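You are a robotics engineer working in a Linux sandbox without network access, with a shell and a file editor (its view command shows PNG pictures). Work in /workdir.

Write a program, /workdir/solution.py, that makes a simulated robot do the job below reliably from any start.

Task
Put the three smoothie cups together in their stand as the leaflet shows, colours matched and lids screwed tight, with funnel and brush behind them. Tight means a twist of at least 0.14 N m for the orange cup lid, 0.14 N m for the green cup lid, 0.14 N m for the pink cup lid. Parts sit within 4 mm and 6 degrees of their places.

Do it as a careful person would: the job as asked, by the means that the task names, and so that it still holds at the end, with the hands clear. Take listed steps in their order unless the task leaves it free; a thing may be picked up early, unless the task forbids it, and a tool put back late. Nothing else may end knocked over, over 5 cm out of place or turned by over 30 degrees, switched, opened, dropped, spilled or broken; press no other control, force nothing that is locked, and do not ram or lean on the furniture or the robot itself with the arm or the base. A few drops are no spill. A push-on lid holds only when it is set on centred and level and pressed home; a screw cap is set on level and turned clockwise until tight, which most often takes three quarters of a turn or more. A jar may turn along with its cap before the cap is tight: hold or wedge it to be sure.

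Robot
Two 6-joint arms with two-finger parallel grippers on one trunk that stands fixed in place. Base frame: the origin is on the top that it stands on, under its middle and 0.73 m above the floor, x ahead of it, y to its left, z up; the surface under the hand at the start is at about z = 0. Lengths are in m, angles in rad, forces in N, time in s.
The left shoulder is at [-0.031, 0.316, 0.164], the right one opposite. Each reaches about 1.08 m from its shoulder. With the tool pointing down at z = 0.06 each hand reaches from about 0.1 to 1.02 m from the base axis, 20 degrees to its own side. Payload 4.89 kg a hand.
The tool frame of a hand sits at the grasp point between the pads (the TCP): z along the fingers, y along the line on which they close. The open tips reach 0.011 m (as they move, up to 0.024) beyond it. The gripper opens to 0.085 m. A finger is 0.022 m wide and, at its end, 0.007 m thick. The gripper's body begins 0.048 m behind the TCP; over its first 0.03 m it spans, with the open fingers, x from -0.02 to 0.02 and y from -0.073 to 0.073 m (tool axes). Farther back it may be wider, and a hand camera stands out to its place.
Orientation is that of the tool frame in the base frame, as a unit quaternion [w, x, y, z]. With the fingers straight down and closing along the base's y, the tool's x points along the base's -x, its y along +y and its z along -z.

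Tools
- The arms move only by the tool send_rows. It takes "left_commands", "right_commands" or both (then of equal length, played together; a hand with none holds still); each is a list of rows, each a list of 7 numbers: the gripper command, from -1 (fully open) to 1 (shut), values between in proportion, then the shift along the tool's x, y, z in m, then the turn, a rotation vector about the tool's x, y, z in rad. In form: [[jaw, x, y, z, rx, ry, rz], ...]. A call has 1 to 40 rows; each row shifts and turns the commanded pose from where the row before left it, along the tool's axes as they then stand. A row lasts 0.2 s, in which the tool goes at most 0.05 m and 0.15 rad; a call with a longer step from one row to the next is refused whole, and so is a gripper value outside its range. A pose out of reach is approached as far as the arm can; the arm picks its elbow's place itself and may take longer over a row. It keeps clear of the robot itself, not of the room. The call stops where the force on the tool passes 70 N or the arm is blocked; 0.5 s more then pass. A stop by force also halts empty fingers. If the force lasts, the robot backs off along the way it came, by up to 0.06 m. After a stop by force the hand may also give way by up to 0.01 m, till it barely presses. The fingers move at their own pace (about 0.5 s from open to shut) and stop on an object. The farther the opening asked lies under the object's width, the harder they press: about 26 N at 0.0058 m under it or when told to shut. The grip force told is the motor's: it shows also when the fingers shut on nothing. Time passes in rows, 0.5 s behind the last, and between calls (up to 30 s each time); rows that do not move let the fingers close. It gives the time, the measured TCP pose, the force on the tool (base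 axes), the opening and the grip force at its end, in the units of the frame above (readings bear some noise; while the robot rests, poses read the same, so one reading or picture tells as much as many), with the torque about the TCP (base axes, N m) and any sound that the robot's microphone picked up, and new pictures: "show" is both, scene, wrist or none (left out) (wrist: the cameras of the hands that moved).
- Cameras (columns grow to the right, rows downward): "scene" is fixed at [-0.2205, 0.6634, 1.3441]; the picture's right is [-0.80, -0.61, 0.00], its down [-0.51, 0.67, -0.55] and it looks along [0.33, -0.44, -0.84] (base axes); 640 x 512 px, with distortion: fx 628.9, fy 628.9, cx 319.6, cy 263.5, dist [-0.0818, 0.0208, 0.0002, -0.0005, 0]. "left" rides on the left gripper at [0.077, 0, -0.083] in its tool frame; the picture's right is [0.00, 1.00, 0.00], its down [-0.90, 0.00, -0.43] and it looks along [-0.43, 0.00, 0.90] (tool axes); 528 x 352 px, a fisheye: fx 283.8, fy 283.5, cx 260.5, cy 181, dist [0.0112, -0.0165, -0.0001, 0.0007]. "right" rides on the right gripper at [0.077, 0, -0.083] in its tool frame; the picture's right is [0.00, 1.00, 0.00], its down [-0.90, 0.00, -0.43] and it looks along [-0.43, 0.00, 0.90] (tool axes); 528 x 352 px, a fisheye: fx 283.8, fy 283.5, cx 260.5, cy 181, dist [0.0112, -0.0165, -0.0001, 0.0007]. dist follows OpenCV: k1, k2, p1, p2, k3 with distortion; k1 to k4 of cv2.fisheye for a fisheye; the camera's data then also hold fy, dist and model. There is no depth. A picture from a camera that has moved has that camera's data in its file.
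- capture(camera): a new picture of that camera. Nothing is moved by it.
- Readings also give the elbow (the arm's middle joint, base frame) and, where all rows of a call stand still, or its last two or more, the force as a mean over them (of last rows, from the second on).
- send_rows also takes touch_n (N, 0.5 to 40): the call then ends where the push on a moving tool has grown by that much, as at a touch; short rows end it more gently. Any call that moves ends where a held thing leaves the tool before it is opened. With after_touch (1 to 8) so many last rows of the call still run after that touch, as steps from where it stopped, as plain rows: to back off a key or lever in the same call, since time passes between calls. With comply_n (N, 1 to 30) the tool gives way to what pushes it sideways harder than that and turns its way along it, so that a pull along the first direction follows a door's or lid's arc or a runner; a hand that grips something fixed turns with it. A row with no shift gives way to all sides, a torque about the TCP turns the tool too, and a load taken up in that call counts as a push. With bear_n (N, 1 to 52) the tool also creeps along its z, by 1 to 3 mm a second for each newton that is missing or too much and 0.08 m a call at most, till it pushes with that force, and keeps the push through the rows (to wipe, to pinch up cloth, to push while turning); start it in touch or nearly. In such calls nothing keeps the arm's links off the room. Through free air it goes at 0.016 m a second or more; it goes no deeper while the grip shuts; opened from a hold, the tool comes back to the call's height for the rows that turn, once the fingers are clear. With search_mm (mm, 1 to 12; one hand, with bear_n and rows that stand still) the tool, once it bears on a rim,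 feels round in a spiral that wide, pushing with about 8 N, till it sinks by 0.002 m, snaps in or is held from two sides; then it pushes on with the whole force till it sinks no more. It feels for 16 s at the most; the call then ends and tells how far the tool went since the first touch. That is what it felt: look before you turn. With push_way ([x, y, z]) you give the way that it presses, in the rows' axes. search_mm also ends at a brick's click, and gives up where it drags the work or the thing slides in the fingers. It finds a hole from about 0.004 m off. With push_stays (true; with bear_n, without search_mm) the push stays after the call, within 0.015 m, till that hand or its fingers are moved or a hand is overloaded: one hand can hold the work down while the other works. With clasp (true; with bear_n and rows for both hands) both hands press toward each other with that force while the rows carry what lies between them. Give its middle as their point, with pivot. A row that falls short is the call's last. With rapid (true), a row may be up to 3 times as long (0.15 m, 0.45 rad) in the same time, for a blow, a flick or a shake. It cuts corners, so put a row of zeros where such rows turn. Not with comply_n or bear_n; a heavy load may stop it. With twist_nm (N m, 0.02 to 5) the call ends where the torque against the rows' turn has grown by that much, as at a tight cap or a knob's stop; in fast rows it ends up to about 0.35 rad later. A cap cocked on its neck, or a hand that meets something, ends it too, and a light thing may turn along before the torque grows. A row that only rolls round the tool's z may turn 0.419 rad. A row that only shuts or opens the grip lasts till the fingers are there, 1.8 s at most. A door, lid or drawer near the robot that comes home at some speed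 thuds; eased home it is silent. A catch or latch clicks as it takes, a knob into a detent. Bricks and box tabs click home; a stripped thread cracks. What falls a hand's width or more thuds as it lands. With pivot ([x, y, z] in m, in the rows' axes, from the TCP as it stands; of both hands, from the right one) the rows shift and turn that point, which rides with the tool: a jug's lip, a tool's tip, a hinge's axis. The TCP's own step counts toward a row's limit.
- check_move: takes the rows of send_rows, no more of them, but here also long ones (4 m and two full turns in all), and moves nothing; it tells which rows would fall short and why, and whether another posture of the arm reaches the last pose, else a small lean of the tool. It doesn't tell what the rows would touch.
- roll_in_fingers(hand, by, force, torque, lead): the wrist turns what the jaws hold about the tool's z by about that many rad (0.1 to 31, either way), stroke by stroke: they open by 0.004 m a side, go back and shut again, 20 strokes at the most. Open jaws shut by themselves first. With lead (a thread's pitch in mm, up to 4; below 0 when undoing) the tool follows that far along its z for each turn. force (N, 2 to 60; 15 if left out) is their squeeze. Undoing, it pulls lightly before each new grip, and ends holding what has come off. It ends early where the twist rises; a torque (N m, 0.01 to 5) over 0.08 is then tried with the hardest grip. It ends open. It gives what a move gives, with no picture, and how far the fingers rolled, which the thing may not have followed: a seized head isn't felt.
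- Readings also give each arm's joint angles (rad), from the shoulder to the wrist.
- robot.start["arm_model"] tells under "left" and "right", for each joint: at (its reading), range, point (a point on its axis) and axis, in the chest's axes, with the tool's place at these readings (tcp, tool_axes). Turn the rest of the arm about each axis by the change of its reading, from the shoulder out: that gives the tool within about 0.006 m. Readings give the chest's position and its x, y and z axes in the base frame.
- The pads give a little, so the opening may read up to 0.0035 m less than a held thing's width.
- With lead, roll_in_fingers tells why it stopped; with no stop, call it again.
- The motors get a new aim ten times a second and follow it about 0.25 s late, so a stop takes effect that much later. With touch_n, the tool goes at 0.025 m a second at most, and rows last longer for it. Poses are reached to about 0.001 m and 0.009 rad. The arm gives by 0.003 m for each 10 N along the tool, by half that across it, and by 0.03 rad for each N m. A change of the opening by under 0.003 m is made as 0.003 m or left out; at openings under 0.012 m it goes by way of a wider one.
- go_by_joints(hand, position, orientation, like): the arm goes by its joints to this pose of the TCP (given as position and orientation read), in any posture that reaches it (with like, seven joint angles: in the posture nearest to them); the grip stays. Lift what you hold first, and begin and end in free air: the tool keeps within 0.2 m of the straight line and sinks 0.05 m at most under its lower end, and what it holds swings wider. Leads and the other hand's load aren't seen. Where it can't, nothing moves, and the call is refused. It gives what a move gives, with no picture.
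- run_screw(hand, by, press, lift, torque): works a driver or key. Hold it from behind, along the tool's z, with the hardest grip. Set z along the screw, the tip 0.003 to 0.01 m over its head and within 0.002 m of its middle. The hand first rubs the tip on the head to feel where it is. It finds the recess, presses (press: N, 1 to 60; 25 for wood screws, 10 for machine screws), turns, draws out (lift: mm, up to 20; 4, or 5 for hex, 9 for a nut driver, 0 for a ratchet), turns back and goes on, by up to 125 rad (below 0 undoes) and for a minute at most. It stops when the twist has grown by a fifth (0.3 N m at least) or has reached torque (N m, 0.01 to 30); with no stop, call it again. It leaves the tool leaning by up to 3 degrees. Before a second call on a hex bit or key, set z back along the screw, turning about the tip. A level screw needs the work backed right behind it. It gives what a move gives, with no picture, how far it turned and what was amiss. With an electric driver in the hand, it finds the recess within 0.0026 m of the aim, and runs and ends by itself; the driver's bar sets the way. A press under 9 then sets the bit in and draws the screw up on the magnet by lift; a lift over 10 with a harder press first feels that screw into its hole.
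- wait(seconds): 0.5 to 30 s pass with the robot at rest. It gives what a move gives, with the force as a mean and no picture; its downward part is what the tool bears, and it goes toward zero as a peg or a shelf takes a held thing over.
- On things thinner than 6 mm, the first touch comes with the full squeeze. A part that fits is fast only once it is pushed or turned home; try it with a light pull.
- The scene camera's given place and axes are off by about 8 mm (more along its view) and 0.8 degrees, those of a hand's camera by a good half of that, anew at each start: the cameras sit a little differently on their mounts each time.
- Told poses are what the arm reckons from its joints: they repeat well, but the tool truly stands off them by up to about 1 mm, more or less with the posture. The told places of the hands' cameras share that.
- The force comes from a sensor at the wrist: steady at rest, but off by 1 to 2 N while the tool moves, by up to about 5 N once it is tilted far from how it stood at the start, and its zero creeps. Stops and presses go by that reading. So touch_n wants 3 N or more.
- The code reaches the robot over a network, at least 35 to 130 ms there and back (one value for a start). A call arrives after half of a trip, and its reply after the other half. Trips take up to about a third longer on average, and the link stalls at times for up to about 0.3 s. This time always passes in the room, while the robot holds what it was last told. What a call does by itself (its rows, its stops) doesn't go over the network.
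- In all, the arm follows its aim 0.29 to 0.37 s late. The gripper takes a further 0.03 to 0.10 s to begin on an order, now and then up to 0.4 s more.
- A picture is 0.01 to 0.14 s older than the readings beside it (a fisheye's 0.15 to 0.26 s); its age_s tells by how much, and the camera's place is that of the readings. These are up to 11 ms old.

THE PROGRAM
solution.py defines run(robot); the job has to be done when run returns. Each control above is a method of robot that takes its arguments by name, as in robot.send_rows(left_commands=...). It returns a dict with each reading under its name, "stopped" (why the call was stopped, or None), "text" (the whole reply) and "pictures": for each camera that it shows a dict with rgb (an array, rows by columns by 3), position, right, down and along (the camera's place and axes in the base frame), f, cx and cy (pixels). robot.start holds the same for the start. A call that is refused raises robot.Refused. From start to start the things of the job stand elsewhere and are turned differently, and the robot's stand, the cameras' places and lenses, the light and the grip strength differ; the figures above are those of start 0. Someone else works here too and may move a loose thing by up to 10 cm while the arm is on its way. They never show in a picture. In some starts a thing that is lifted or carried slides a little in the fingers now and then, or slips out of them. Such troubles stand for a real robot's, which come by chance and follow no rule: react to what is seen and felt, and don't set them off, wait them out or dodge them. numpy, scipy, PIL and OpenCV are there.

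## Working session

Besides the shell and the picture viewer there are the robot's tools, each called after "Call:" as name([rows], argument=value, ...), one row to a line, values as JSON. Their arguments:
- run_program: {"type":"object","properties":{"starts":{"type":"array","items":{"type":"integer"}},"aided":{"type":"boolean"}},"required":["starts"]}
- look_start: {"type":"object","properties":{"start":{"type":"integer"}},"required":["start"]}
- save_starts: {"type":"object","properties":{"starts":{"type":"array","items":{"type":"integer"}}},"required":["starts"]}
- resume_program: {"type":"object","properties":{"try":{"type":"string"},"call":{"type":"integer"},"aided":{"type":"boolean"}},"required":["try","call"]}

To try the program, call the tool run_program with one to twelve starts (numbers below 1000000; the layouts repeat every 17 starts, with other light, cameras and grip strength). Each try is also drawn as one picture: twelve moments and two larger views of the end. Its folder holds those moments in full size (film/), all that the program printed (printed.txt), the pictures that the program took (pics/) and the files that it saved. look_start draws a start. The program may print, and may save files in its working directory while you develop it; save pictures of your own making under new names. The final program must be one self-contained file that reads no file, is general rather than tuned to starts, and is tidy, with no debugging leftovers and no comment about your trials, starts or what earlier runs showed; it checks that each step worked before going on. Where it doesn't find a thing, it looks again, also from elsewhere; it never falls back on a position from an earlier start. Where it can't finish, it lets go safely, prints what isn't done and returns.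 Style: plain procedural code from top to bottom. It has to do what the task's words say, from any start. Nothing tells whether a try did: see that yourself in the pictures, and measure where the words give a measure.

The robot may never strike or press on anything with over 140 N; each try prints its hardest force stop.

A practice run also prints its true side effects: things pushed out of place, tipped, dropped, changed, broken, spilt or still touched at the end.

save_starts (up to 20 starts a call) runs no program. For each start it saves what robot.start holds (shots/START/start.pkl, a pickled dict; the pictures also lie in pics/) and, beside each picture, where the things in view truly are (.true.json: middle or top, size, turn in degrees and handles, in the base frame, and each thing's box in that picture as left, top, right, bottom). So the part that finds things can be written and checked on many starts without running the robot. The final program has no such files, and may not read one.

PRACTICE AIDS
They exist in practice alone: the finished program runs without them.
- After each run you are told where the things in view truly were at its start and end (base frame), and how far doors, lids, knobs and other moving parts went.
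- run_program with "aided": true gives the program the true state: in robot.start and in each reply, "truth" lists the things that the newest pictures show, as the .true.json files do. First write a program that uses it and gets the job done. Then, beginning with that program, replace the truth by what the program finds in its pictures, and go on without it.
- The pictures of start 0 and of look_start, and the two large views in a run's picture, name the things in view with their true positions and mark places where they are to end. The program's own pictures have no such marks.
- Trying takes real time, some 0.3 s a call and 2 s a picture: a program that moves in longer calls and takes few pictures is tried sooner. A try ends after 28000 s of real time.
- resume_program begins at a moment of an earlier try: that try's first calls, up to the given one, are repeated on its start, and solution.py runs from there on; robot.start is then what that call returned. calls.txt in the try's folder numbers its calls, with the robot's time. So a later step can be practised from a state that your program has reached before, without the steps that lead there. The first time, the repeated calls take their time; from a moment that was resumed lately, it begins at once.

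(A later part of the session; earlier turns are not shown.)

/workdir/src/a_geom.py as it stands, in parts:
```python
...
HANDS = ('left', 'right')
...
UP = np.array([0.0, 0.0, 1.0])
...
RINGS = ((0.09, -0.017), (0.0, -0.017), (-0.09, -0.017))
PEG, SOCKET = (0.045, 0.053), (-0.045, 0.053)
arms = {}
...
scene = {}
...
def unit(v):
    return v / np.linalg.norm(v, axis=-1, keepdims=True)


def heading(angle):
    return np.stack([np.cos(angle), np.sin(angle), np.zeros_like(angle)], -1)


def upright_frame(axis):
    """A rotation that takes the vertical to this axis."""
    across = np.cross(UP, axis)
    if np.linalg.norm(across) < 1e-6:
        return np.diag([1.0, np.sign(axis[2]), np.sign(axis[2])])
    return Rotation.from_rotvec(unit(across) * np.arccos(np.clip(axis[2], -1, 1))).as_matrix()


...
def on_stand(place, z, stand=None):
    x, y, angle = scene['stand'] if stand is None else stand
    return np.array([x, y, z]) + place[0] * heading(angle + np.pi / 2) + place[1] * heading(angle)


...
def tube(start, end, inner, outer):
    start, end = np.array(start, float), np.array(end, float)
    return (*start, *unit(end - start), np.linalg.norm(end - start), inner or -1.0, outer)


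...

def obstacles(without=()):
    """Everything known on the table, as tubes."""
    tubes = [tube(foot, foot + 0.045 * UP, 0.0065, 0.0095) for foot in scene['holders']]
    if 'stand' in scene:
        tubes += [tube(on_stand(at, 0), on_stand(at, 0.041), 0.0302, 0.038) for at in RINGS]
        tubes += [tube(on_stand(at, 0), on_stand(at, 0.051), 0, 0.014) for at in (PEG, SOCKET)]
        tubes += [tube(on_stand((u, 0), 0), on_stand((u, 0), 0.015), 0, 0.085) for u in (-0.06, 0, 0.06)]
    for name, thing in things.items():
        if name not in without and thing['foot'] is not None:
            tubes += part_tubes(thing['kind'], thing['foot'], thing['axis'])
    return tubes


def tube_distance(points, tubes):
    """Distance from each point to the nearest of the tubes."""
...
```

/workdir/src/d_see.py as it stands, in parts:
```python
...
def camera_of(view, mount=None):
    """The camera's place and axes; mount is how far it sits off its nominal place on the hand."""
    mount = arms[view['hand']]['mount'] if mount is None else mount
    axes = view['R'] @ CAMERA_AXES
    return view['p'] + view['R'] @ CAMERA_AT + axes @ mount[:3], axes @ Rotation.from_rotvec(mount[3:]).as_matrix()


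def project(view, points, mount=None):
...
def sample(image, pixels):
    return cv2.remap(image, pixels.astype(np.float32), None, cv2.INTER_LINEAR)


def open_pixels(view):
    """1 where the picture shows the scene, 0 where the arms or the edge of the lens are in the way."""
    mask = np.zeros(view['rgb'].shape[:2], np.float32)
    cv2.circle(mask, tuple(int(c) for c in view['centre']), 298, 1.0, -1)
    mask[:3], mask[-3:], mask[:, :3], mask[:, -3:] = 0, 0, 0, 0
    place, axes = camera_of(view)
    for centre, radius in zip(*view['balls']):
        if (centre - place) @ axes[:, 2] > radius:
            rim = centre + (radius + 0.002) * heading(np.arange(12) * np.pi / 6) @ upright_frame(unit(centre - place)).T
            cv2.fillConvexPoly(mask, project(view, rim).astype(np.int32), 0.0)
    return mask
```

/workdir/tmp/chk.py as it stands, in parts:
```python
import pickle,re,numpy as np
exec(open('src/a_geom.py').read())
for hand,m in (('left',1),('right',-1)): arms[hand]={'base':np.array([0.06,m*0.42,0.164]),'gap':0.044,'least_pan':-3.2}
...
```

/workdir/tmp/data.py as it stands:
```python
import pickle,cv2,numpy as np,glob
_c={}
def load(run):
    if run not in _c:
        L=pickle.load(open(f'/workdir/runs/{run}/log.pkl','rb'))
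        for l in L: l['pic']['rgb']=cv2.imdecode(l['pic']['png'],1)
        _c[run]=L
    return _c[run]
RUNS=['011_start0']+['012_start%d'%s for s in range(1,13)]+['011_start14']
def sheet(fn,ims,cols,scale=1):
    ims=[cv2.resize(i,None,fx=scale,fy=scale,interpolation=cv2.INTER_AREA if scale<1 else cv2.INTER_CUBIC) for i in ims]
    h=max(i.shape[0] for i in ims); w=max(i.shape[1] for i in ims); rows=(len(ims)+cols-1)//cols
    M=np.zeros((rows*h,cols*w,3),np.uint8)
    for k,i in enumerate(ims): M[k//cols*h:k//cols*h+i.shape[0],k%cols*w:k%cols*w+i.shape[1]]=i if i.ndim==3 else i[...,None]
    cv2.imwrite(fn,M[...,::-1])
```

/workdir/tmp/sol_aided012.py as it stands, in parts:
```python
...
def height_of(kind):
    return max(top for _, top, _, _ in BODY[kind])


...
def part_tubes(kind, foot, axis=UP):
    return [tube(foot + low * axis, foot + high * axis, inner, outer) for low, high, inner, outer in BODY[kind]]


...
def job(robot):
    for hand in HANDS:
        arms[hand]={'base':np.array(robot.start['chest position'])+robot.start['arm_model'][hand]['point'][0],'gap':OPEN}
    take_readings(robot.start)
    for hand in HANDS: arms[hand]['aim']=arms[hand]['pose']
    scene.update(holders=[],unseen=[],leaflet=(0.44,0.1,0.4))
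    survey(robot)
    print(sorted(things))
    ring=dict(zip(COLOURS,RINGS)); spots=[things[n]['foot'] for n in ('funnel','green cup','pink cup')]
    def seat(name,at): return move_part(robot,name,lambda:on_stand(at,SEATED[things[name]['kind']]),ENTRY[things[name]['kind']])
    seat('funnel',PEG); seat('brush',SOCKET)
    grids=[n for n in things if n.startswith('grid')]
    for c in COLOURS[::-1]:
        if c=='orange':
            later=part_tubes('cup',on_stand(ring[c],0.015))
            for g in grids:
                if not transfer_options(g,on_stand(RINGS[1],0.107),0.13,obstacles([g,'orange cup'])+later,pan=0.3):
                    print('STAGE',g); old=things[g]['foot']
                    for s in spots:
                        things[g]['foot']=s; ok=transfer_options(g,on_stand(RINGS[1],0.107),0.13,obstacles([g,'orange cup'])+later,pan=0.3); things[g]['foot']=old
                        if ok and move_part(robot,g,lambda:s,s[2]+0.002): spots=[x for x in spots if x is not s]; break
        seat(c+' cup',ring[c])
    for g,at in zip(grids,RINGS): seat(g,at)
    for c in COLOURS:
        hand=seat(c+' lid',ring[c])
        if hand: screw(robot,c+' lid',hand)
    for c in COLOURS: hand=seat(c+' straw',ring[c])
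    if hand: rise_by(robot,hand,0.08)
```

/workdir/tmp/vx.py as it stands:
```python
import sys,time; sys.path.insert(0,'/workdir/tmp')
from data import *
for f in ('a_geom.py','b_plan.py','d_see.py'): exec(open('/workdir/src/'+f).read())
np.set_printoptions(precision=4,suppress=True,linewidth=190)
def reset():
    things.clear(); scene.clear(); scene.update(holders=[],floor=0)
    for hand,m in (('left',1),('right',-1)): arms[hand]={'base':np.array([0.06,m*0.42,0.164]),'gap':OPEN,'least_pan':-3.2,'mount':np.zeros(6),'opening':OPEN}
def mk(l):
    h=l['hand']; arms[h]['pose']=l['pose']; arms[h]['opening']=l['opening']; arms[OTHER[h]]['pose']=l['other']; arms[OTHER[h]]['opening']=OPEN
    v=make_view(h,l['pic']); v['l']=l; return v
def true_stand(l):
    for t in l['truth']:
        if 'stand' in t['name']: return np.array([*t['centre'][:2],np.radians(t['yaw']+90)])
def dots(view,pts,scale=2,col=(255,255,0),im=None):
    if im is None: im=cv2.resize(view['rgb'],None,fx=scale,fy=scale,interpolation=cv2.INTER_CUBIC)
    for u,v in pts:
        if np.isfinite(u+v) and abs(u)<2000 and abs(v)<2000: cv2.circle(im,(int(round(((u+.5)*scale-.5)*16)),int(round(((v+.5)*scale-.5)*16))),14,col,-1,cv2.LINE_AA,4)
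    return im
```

View /workdir/tmp/a.png

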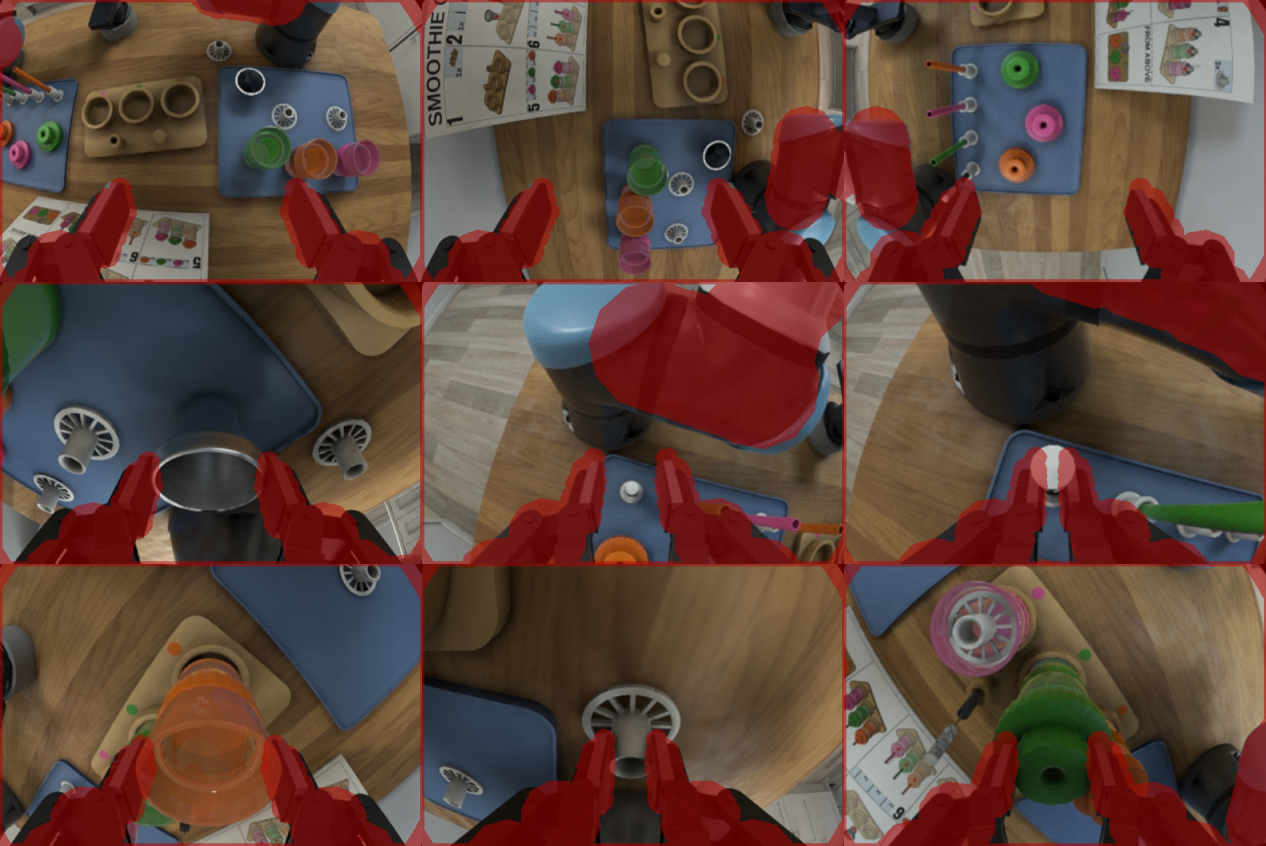

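```bash
cd /workdir; python - <<'E'
s=open('src/d_see.py').read()
s=s[:s.index('def open_pixels')]
s+='''def in_sight(view, points, pixels):
    """Whether these points are inside the picture and not behind an arm."""
    place, axes = camera_of(view)
    depth = np.zeros(view['rgb'].shape[:2], np.float32)
    cv2.circle(depth, tuple(int(c) for c in view['centre']), 298, 9.0, -1)
    centres, radii = view['balls']
    distance = np.linalg.norm(centres - place, axis=1)
    for i in np.argsort(-distance):
        if (centres[i] - place) @ axes[:, 2] > 0 and distance[i] > radii[i] + 0.02:
            rim = (radii[i] + 0.002) * heading(np.arange(12) * np.pi / 6) @ upright_frame(unit(centres[i] - place)).T
            cv2.fillConvexPoly(depth, project(view, centres[i] + rim).astype(np.int32), distance[i] - radii[i])
    depth[:4], depth[-4:], depth[:, :4], depth[:, -4:] = 0, 0, 0, 0
    return cv2.remap(depth, pixels.astype(np.float32), None, cv2.INTER_NEAREST) > np.linalg.norm(points - place, axis=-1)


# ---------------------------------------------------------------- fitting edges

def circle(x, y, z, radius, shade):
    """Points on a level circle: place, tangent, outward direction and the shade of the edge.

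    The shade is 1 where the inside is lighter than the outside, -1 where it is darker and 0 where that isn't known.
    """
    out = heading(np.linspace(0, 2 * np.pi, int(16 + 1200 * radius), endpoint=False))
    return np.column_stack([[x, y, z] + radius * out, np.cross(UP, out), out, np.full(len(out), shade)])


def hidden(view, points, tubes):
    """Whether the line of sight to each point runs through one of the tubes."""
    way = unit(camera_of(view)[0] - points)
    steps = 0.002 * np.cumsum(1.12 ** np.arange(22))
    return (tube_distance(points + steps[:, None, None] * way, tubes) < -0.0004).any(0)


def find_edges(view, outline, origin, frame, span, tubes):
    """For the points of an outline that can be seen: those with an edge within span pixels, its pixels and normals."""
    points, tangents, outward = (outline[:, i:i + 3] @ frame.T for i in (0, 3, 6))
    points = points + origin
    pixels = project(view, points)
    along = unit(project(view, points + 1e-4 * tangents) - pixels)
    normals = along[:, ::-1] * [1, -1]
    normals *= np.sign(np.sum(normals * (project(view, points + 1e-4 * outward) - pixels), 1))[:, None]
    offsets = np.arange(-span - 0.75, span + 0.8, 0.25)
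    across = pixels[:, None] + offsets[:, None] * normals[:, None]
    profile = sum(cv2.remap(view['image'], (across + side * along[:, None]).astype(np.float32), None, cv2.INTER_CUBIC)
                  for side in (-1, 0, 1)) / 3
    step, offsets = profile[:, :-4] - profile[:, 4:], offsets[2:-2]
    strength = np.linalg.norm(step, axis=2) * (outline[:, 9:] * step.sum(2) >= 0)
    before, peak, after = strength[:, :-2], strength[:, 1:-1], strength[:, 2:]
    rating = peak * (peak > before) * (peak >= after) * np.exp(-0.5 * (offsets[1:-1] / span) ** 2)
    best = np.arange(len(points)), rating.argmax(1)
    offset = offsets[1:-1][best[1]] + 0.125 * (before - after)[best] / np.minimum((before - 2 * peak + after)[best], -1e-6)
    visible = in_sight(view, points[None], pixels[None])[0] & ~hidden(view, points, tubes)
    found = visible & (rating[best] > 3)
    return outline[found, :3], (pixels + offset[:, None] * normals)[found], normals[found], visible.sum()


def misses(view, edges, origin, frame, mount=None):
    """How many pixels each edge lies off the outline at this pose."""
    points, pixels, normals, _ = edges
    return np.sum((project(view, origin + points @ frame.T, mount) - pixels) * normals, 1)


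def robust_fit(errors, start, spread, span):
    """The values near start, within about their spread, that make most of the pixel errors small."""
    def cost(x):
        e = errors(x * spread) / max(0.4, 0.25 * span)
        return np.concatenate([np.sign(e) * np.sqrt(np.log1p(e ** 2)), x])
    return least_squares(cost, np.divide(start, spread, out=0 * spread, where=spread > 0), max_nfev=15).x * spread


# ---------------------------------------------------------------- the stand

DOTS = tuple((along, -0.065) for along, _ in RINGS)
STAND_OUTLINE = np.vstack(
    [circle(v, u, 0.041, radius, shade) for u, v in RINGS for radius, shade in ((0.038, 1), (0.0302, -1))]
    + [circle(v, u, 0.0154, 0.0072, 0) for u, v in DOTS]
    + [circle(*PEG[::-1], 0.042, 0.0131, 1), circle(*SOCKET[::-1], 0.051, 0.014, 1), circle(*SOCKET[::-1], 0.051, 0.0064, -1)])
CELL = 0.002
TABLE = np.stack(np.meshgrid(np.arange(0, 0.62, CELL), np.arange(-0.76, 0.8, CELL), [0.0], indexing='ij'), -1)[:, :, 0]


def stand_pose(stand):
    return np.array([stand[0], stand[1], 0]), Rotation.from_euler('z', stand[2]).as_matrix()


def shifted(layer, shift):
    """The map whose cells hold what the layer has that far (x, y) from them."""
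    return cv2.warpAffine(layer, np.array([[1, 0, -shift[1] / CELL], [0, 1, -shift[0] / CELL]]), layer.shape[::-1])


def rim_map(view, z, rims):
    """For each cell of the table, how clearly the picture shows these circles (radius, shade) at height z above it."""
    points = TABLE + z * UP
    pixels = project(view, points)
    light = np.log(sample(view['image'], pixels).sum(-1) + 30)
    slope = np.stack(np.gradient(light), -1) * cv2.erode(in_sight(view, points, pixels).astype(np.uint8), None)[..., None]
    slope /= np.linalg.norm(slope, axis=-1, keepdims=True) + 0.03
    offsets = np.stack(np.mgrid[-22:23, -22:23], -1) * CELL
    distance = np.linalg.norm(offsets, axis=-1) + 1e-9
    score = 0
    for radius, shade in rims:
        weight = np.exp(-0.5 * ((distance - radius) / 0.0015) ** 2)
        kernel = -shade * offsets * (weight / weight.sum() / distance)[..., None]
        score = score + sum(cv2.filter2D(slope[..., i], -1, kernel[..., i]) for i in range(2)) / len(rims)
    return score


def spot_stand(view):
    """Where one picture shows the stand (x, y, angle), and how clearly."""
    ring = cv2.dilate(rim_map(view, 0.041, ((0.038, 1), (0.0302, -1))), None)
    socket = cv2.dilate(rim_map(view, 0.051, ((0.014, 1), (0.0064, -1))), None, iterations=2)
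    best = 0, None
    for angle in np.arange(120) * np.pi / 60:
        score = sum(shifted(layer, on_stand(at, 0, (0, 0, angle)))
                    for layer, at in zip([ring] * 3 + [socket], RINGS + (SOCKET,))) / 4
        score = cv2.GaussianBlur(score, (0, 0), 1)
        if score.max() > best[0]:
            best = score.max(), np.array([*TABLE.reshape(-1, 3)[score.argmax(), :2], angle])
    return best


def calibrate(views, spotted):
    """Finds the stand's place and how each camera sits on its hand, from views in which the stand was spotted."""
    first = spotted[0]
    spread = np.array([0.05, 0.05, 0.2] + [0.008, 0.008, 0.008, 0.015, 0.015, 0.015] * 2)

    def unpack(x):
        return stand_pose(first + x[:3]), dict(zip(HANDS, (x[3:9], x[9:])))

    def errors(x):
        pose, mounts = unpack(x)
        return np.concatenate([misses(view, e, *pose, mounts[view['hand']]) for view, e in zip(views, edges)])

    edges, x = [], np.zeros(15)
    for view, stand in zip(views, spotted):
        points = STAND_OUTLINE[::8, :3]
        origin, frame = stand_pose(stand)
        pixels = project(view, origin + points @ frame.T)
        edges.append((np.tile(points, (2, 1)), np.tile(pixels, (2, 1)), np.repeat(np.eye(2), len(points), 0), 0))
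    for span in (20, 4, 2.5, 1.5, 1.5):
        x = robust_fit(errors, x, spread, span)
        pose, mounts = unpack(x)
        for hand in HANDS:
            arms[hand]['mount'] = mounts[hand]
        edges = [find_edges(view, STAND_OUTLINE, *pose, min(span, 4), stand_tubes(first + x[:3])) for view in views]
    scene['stand'] = first + x[:3]
    return np.sum(np.abs(errors(x)) < 0.7) / sum(e[3] for e in edges)
'''
open('src/d_see.py','w').write(s)
s=open('src/a_geom.py').read()
s=s.replace('''def obstacles(without=()):''','''def stand_tubes(stand):
    tubes = [tube(on_stand(at, 0, stand), on_stand(at, 0.041, stand), 0.0302, 0.038) for at in RINGS]
    tubes += [tube(on_stand(PEG, 0, stand), on_stand(PEG, 0.042, stand), 0, 0.0131),
              tube(on_stand(SOCKET, 0, stand), on_stand(SOCKET, 0.051, stand), 0, 0.014)]
    return tubes + [tube(on_stand((u, 0), 0, stand), on_stand((u, 0), 0.015, stand), 0, 0.085) for u in (-0.06, 0, 0.06)]


def obstacles(without=()):''')
s=s.replace('''        tubes += [tube(on_stand(at, 0), on_stand(at, 0.041), 0.0302, 0.038) for at in RINGS]
        tubes += [tube(on_stand(at, 0), on_stand(at, 0.051), 0, 0.014) for at in (PEG, SOCKET)]
        tubes += [tube(on_stand((u, 0), 0), on_stand((u, 0), 0.015), 0, 0.085) for u in (-0.06, 0, 0.06)]
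''','''        tubes += stand_tubes(scene['stand'])
''')
open('src/a_geom.py','w').write(s)
E
cat > tmp/t_cal.py <<'E'
import sys; sys.path.insert(0,'tmp')
from vx import *
CAL={}
for run in RUNS:
    reset(); L=load(run); t0=time.time()
    V=[mk(l) for l in L if l['tag'] in('survey','calib')]; T=true_stand(L[7])
    S=[spot_stand(v) for v in V]; t1=time.time()
    wrap=lambda a:(a+np.pi)%(2*np.pi)-np.pi
    print(run,' '.join('%.2f:%d/%.2f'%(s,np.linalg.norm(p[:2]-T[:2])*1000,wrap(p[2]-T[2])) for s,p in S))
    q=calibrate(V[6:],[p for s,p in S[6:]]); e=scene['stand']-T
    print('   fit %.2f err mm'%q,(e[:2]*1000).round(1),'deg %.1f'%np.degrees(wrap(e[2])),arms['left']['mount'],arms['right']['mount'],'%.1fs %.1fs'%(t1-t0,time.time()-t1))
    CAL[run]=(scene['stand'],arms['left']['mount'],arms['right']['mount'])
pickle.dump(CAL,open('tmp/cal.pkl','wb'))
E
OMP_NUM_THREADS=1 python tmp/t_cal.py
```

```text
011_start0 0.74:3/0.00 0.63:2/0.00 0.67:4/0.00 0.73:5/0.00 0.24:346/0.10 0.46:4/0.00 0.70:3/0.00 0.67:3/0.00 0.72:4/0.00 0.61:3/0.00 0.71:2/0.00 0.72:2/0.00
   fit 0.88 err mm [0.1 0.3] deg 0.2 [ 0.0034 -0.0004 -0.0008 -0.0025 -0.0005 -0.0009] [-0.0044 -0.0013  0.0025 -0.0022  0.0032  0.0048] 7.6s 0.6s
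012_start1 0.72:0/-0.03 0.61:3/-0.03 0.65:2/-0.03 0.71:12/0.02 0.24:357/-0.30 0.43:18/0.02 0.53:7/-0.03 0.49:9/-0.03 0.50:7/-0.03 0.55:2/-0.03 0.60:0/-0.03 0.61:2/-0.03
   fit 0.86 err mm [-0.1 -0.2] deg -0.2 [-0.0007  0.0019 -0.0067  0.0016  0.0063 -0.009 ] [ 0.0006  0.0059 -0.009  -0.0053  0.0067 -0.005 ] 6.9s 0.6s
012_start2 0.71:6/0.00 0.28:112/2.20 0.38:5/0.00 0.74:4/0.00 0.44:4/0.00 0.39:3/0.00 0.67:2/0.00 0.61:2/0.00 0.68:2/0.00 0.58:2/0.00 0.65:2/0.00 0.64:3/0.00
   fit 0.89 err mm [ 0.1 -0.1] deg -0.5 [-0.0017  0.0004 -0.0063  0.0035 -0.0025  0.0009] [-0.0004 -0.0031 -0.0038 -0.0027  0.0028  0.0082] 6.3s 0.5s
012_start3 0.66:4/0.00 0.30:98/0.05 0.48:2/0.00 0.74:0/0.00 0.42:0/0.00 0.50:0/0.00 0.69:0/0.00 0.65:2/0.00 0.70:0/0.00 0.56:5/0.00 0.68:4/0.00 0.67:4/0.00
   fit 0.88 err mm [0.1 0.3] deg -0.2 [ 0.0042 -0.0005 -0.0051  0.0066 -0.0017  0.0037] [ 0.0004  0.0009 -0.0017  0.0042 -0.003   0.0009] 6.9s 0.6s
012_start4 0.76:3/0.02 0.76:3/0.02 0.74:3/0.02 0.66:19/0.02 0.20:379/-0.51 0.25:143/2.90 0.63:5/0.02 0.56:1/0.02 0.60:3/0.02 0.64:3/0.02 0.71:1/0.02 0.74:3/0.02
   fit 0.87 err mm [0.  0.2] deg 0.7 [-0.0005 -0.0032 -0.0002  0.0008  0.0035  0.0045] [ 0.0012  0.0017 -0.0072  0.0135  0.0049 -0.0024] 6.0s 0.6s
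012_start5 0.67:7/0.00 0.59:9/0.00 0.60:4/0.00 0.72:7/0.00 0.24:344/-2.15 0.26:95/1.52 0.67:3/0.00 0.65:3/0.00 0.69:4/0.00 0.57:3/0.00 0.68:5/0.00 0.66:4/0.00
   fit 0.86 err mm [-0.1 -0.3] deg 0.2 [ 0.0012  0.0027  0.007  -0.0031 -0.0104 -0.0029] [ 0.0005 -0.0027 -0.0058  0.005  -0.0022  0.0017] 6.2s 0.6s
012_start6 0.72:3/0.03 0.72:3/-0.02 0.73:4/-0.02 0.69:5/0.03 0.23:403/-0.44 0.47:3/0.03 0.61:2/-0.02 0.60:2/0.03 0.63:2/0.03 0.55:2/0.03 0.61:3/0.03 0.62:5/0.03
   fit 0.84 err mm [0.2 0.2] deg 0.3 [-0.0036  0.0004 -0.0082  0.0045  0.0004  0.0018] [-0.0003  0.0027  0.0073  0.0055  0.0057  0.0019] 6.8s 0.6s
012_start7 0.68:11/0.02 0.72:12/0.02 0.74:12/0.02 0.70:4/0.02 0.21:404/-2.02 0.42:6/0.02 0.66:2/0.02 0.62:2/0.02 0.66:4/0.02 0.62:8/0.02 0.75:10/0.02 0.74:8/0.02
   fit 0.74 err mm [ 0.3 -0.1] deg 0.2 [-0.0028  0.005   0.0047 -0.0132  0.0036 -0.0047] [-0.0039  0.0001  0.0018  0.0085  0.0087 -0.0075] 7.2s 0.7s
012_start8 0.71:8/-0.02 0.54:2/-0.02 0.63:8/-0.02 0.75:12/0.03 0.21:451/1.19 0.59:11/-0.02 0.69:6/-0.02 0.62:8/0.03 0.67:6/-0.02 0.51:6/-0.02 0.60:1/-0.02 0.61:2/-0.02
   fit 0.84 err mm [-0.7 -0.3] deg 0.2 [ 0.0005 -0.0024  0.0107  0.0034  0.0051 -0.0063] [-0.0052  0.003   0.0032 -0.0073  0.0074  0.0063] 5.8s 0.6s
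012_start9 0.73:9/0.00 0.69:7/0.00 0.65:9/0.00 0.69:14/0.00 0.23:379/2.15 0.27:77/-1.20 0.58:3/0.00 0.55:4/0.00 0.59:3/0.00 0.56:7/0.00 0.64:6/0.00 0.61:8/0.00
   fit 0.88 err mm [-0.5 -0.4] deg 0.1 [ 0.0002  0.0044 -0.0045 -0.0037 -0.0163  0.0043] [ 0.0006  0.0035 -0.0086  0.0021  0.0057  0.01  ] 5.6s 0.6s
012_start10 0.55:6/0.00 0.63:3/0.00 0.69:5/0.00 0.77:3/0.00 0.24:328/-1.52 0.58:4/0.00 0.69:1/0.00 0.70:3/0.00 0.66:3/0.00 0.72:4/0.00 0.71:5/0.00 0.72:4/0.00
   fit 0.88 err mm [-0.2 -0.4] deg -0.3 [ 0.0033  0.0016 -0.0004 -0.0022  0.0011 -0.0018] [ 0.0016  0.0027 -0.0017  0.0007 -0.0024 -0.0021] 7.0s 0.5s
012_start11 0.76:2/0.02 0.75:2/0.02 0.75:2/0.02 0.67:7/-0.03 0.20:409/1.12 0.43:2/0.02 0.65:2/-0.03 0.62:2/0.02 0.68:2/0.02 0.62:0/0.02 0.72:2/0.02 0.72:0/0.02
   fit 0.86 err mm [ 0.2 -0.9] deg 0.0 [ 0.0012  0.0021  0.0028  0.0099 -0.0006  0.0028] [-0.0017 -0.0025  0.0053 -0.0069 -0.0003 -0.0117] 5.9s 0.6s
012_start12 0.71:4/-0.02 0.74:2/-0.02 0.71:5/0.03 0.69:14/0.03 0.21:368/-0.33 0.31:16/-0.02 0.64:6/-0.02 0.58:8/0.03 0.59:8/0.03 0.61:3/-0.02 0.68:2/-0.02 0.69:1/0.03
   fit 0.87 err mm [0.1 0. ] deg 0.5 [ 0.0025 -0.0004  0.0057  0.0003 -0.0002 -0.0013] [ 0.0004  0.003  -0.0036 -0.0147 -0.0068  0.0011] 6.7s 0.6s
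011_start14 0.73:6/0.02 0.74:2/0.02 0.72:8/0.02 0.71:8/0.02 0.20:322/-1.82 0.28:4/0.02 0.63:4/0.02 0.62:1/0.02 0.66:2/0.02 0.58:6/0.02 0.60:4/0.02 0.61:4/0.02
   fit 0.86 err mm [0.9 0.2] deg -0.2 [-0.0021  0.0036 -0.0063 -0.0015 -0.0061  0.0021] [ 0.0015 -0.0011  0.0065 -0.0092  0.0044  0.0097] 7.0s 0.6s
```

```bash
cd /workdir; cat >> tmp/vx.py <<'E'
import os
CAL=pickle.load(open('/workdir/tmp/cal.pkl','rb')) if os.path.exists('/workdir/tmp/cal.pkl') else {}
def setup(run):
    reset(); scene['stand'],arms['left']['mount'],arms['right']['mount']=CAL[run]; return load(run)
E
cat > tmp/t_col.py <<'E'
import sys; sys.path.insert(0,'tmp')
from vx import *
import collections
S=collections.defaultdict(list); rng=np.random.default_rng(0)
for run in RUNS:
    L=setup(run); TH=L[11]['things']
    for l in L[:12]:
        v=mk(l); c=camera_of(v)[0]
        def add(name,P,excl=None):
            px=project(v,P); ok=in_sight(v,P[None],px[None])[0]
            tubes=[t for n,th in TH.items() if n!=excl for t in part_tubes(th['kind'],th['foot'])]
            ok&=~hidden(v,P,tubes)
            col=sample(v['image'],px[None])[0][ok]
            for k in col: S[name].append((*k,RUNS.index(run),l['hand']=='left'))
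        for n,t in TH.items():
            f=t['foot']; ring=lambda z,r:f+z*UP+r*heading(np.arange(12)*np.pi/6)
            if t['kind']=='cup': add(n,np.vstack([ring(0.11,0.025),ring(0.06,0.02),ring(0.01,0.02)]),n)
            if t['kind']=='lid': add(n,np.vstack([ring(0.038,0.014),ring(0.016,0.03)]),n)
            if t['kind']=='straw': add(n,f+np.linspace(0.07,0.15,8)[:,None]*UP,n)
            if t['kind']=='grid': add('grid',ring(0.004,0.026),n)
            if t['kind']=='funnel': add('funnel',ring(0.054,0.0275),n)
            if t['kind']=='brush': add('bristle',f+np.linspace(0.12,0.15,8)[:,None]*UP,n); add('handle',f+np.linspace(0.065,0.08,3)[:,None]*UP,n)
        P=np.column_stack([rng.uniform(0.12,0.18,30),rng.uniform(-0.1,0.2,30),np.zeros(30)]); add('wood',P)
        add('stand',np.array([on_stand((u,0.06),0.015) for u in (-0.11,-0.09,0,0.09,0.11)]))
        P=np.column_stack([rng.uniform(0.26,0.38,30),rng.uniform(0.35,0.45,30),np.zeros(30)+0.005]); add('tray',P)
for k,x in S.items():
    x=np.array(x); c=x[:,:3]+8
    f=np.column_stack([np.log(c[:,0]/c[:,1]),np.log(c[:,2]/c[:,1]),x[:,:3].mean(1)])
    print('%-13s'%k,len(x),'r/g',np.percentile(f[:,0],[3,15,50,85,97]).round(2),'b/g',np.percentile(f[:,1],[3,15,50,85,97]).round(2),'lum',np.percentile(f[:,2],[3,15,50,85,97]).round())
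for k in ('wood','orange cup','grid'):
    x=np.array(S[k]); print(k)
    for j,nm in ((0,'r/g'),(2,'b/g')): print('  ',nm,np.array([[np.median(np.log((y[:,j]+8)/(y[:,1]+8))) if len(y) else 0 for h in (0,1) for y in [x[(x[:,3]==i)&(x[:,4]==h)]]] for i in range(14)]).T.round(2))
    print('   lum',np.array([[np.median(y[:,:3]) if len(y) else 0 for h in (0,1) for y in [x[(x[:,3]==i)&(x[:,4]==h)]]] for i in range(14)]).T.round())
E
OMP_NUM_THREADS=1 python tmp/t_col.py
```

```text
orange cup    1243 r/g [-0.37  0.22  0.52  0.61  0.66] b/g [-0.83 -0.66 -0.46 -0.28 -0.1 ] lum [ 55.  65.  79.  94. 107.]
grid          2050 r/g [-0.07 -0.04 -0.01  0.03  0.07] b/g [-0.1  -0.06  0.    0.05  0.08] lum [ 60.  90. 136. 170. 197.]
orange straw  460 r/g [0.57 0.63 0.68 0.73 0.76] b/g [-1.24 -1.07 -0.9  -0.66 -0.5 ] lum [ 56.  64.  77.  93. 115.]
green cup     2320 r/g [-0.63 -0.53 -0.39 -0.31 -0.22] b/g [-0.94 -0.75 -0.48 -0.35 -0.21] lum [ 43.  54.  67.  81. 106.]
green straw   389 r/g [-0.61 -0.58 -0.53 -0.47 -0.38] b/g [-0.92 -0.85 -0.75 -0.61 -0.4 ] lum [40. 46. 54. 77. 96.]
pink cup      837 r/g [0.42 0.53 0.63 0.72 0.8 ] b/g [-0.64 -0.4   0.27  0.36  0.45] lum [ 63.  72.  87. 101. 117.]
pink straw    461 r/g [0.62 0.73 0.8  0.86 0.89] b/g [0.27 0.37 0.41 0.44 0.49] lum [ 64.  73.  87. 120. 140.]
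funnel        874 r/g [-0.1  -0.06 -0.03  0.01  0.05] b/g [-0.05 -0.01  0.03  0.08  0.12] lum [ 63.  87. 134. 169. 198.]
orange lid    1414 r/g [0.44 0.52 0.6  0.67 0.71] b/g [-0.92 -0.84 -0.65 -0.45 -0.31] lum [ 69.  87. 114. 136. 154.]
green lid     2704 r/g [-0.67 -0.62 -0.55 -0.44 -0.33] b/g [-0.94 -0.86 -0.73 -0.56 -0.42] lum [ 48.  63.  88. 107. 127.]
pink lid      1848 r/g [0.58 0.67 0.76 0.82 0.87] b/g [0.28 0.34 0.41 0.45 0.49] lum [ 84. 102. 130. 152. 168.]
wood          3836 r/g [0.05 0.2  0.24 0.28 0.32] b/g [-0.46 -0.42 -0.37 -0.27  0.05] lum [ 54.  70.  93. 117. 136.]
stand         745 r/g [0.16 0.18 0.2  0.24 0.26] b/g [-0.46 -0.41 -0.38 -0.35 -0.3 ] lum [ 72.  83. 100. 118. 132.]
tray          1922 r/g [-0.26 -0.23 -0.19 -0.12  0.26] b/g [-0.4   0.1   0.21  0.24  0.29] lum [ 42.  64.  96. 115. 129.]
bristle       293 r/g [-0.05 -0.02  0.    0.04  0.05] b/g [-0.08 -0.06 -0.03 -0.01  0.03] lum [ 77.  87. 116. 181. 217.]
handle        145 r/g [-0.09 -0.05  0.    0.04  0.07] b/g [-0.09  0.01  0.05  0.09  0.12] lum [26. 31. 44. 58. 72.]
wood
   r/g [[0.24 0.24 0.24 0.19 0.25 0.2  0.25 0.26 0.25 0.21 0.27 0.22 0.23 0.27]
 [0.25 0.26 0.24 0.24 0.26 0.25 0.25 0.28 0.24 0.28 0.22 0.23 0.24 0.22]]
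   b/g [[-0.34 -0.31 -0.34 -0.25 -0.36 -0.3  -0.32 -0.39 -0.37 -0.32 -0.31 -0.35 -0.35 -0.37]
 [-0.39 -0.39 -0.38 -0.31 -0.4  -0.38 -0.36 -0.46 -0.4  -0.41 -0.33 -0.39 -0.4  -0.37]]
   lum [[106.  95. 110. 114.  82.  72.  89. 100. 114.  76. 104. 128.  76.  90.]
 [ 94.  82.  96.  87.  92.  68.  89.  89. 109.  69.  93. 109.  76.  88.]]
orange cup
   r/g [[-0.27 -0.28  0.57 -0.28  0.57 -0.33 -0.27 -0.23 -0.27 -0.32 -0.29  0.55 -0.07  0.58]
 [ 0.55  0.51  0.49  0.48  0.55  0.54  0.55  0.59  0.54  0.6   0.51  0.56  0.55  0.49]]
   b/g [[-0.48 -0.52 -0.38 -0.43 -0.35 -0.56 -0.55 -0.57 -0.56 -0.52 -0.55 -0.44 -0.36 -0.32]
 [-0.39 -0.42 -0.44 -0.38 -0.52 -0.43 -0.5  -0.56 -0.44 -0.56 -0.35 -0.52 -0.53 -0.49]]
   lum [[67. 60. 68. 69. 55. 52. 72. 72. 65. 53. 71. 78. 67. 73.]
 [75. 70. 86. 71. 70. 59. 76. 65. 91. 58. 73. 72. 68. 74.]]
grid
   r/g [[ 0.01  0.01  0.02 -0.02 -0.01 -0.02  0.    0.03  0.03 -0.04  0.03 -0.   -0.03  0.02]
 [-0.   -0.01 -0.   -0.01 -0.   -0.   -0.03  0.01 -0.04 -0.   -0.04 -0.03 -0.04 -0.05]]
   b/g [[-0.03 -0.04 -0.04  0.03  0.02 -0.02 -0.   -0.05 -0.05 -0.01  0.01  0.01  0.02 -0.02]
 [-0.01 -0.01 -0.    0.06 -0.   -0.04  0.02 -0.07  0.   -0.03  0.04  0.02  0.02  0.03]]
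   lum [[108. 103. 124. 122. 112.  91. 152. 185.  90. 128. 127. 188. 126. 145.]
 [131. 139. 136. 129. 153. 112. 156. 154. 127. 141. 132. 174. 139. 167.]]
```

```bash
cd /workdir; cat > tmp/t_zoom.py <<'E'
import sys; sys.path.insert(0,'tmp')
from vx import *
def crop(v,P,half,size=480,im=None,scale=1):
    c=project(v,P); s=size/(2*half)
    M=np.array([[s,0,size/2-s*c[0]],[0,s,size/2-s*c[1]]]); return cv2.warpAffine(v['rgb'],M,(size,size),flags=cv2.INTER_CUBIC),M
def mark(im,M,px,col=(255,255,0)):
    for u,w in px@M[:,:2].T+M[:,2]:
        if abs(u)<5000 and abs(w)<5000: cv2.circle(im,(int(u*16),int(w*16)),16,col,-1,cv2.LINE_AA,4)
if __name__=='__main__':
    ims=[]
    for run,tags in (('012_start4',('hover pink cup','grip pink cup','grip green cup')),('012_start11',('hover green lid','grip pink lid','above orange lid')),('012_start8',('grip funnel','above funnel','grip grid 1'))):
        L=setup(run)
        for tag in tags:
            l=[l for l in L if l['tag']==tag][0]; v=mk(l); t=l['things'][tag.split(' ',1)[1]]
            foot=t['foot'] if 'above' not in tag else l['pose'][0]-0.03*UP
            im,M=crop(v,foot+height_of(t['kind'])*0.75*UP,125 if 'cup' in tag else 95); ims.append(np.clip(im*1.4,0,255).astype(np.uint8))
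    sheet('tmp/a.png',ims,3)
E
python tmp/t_zoom.py
```

```text
(no output)
```

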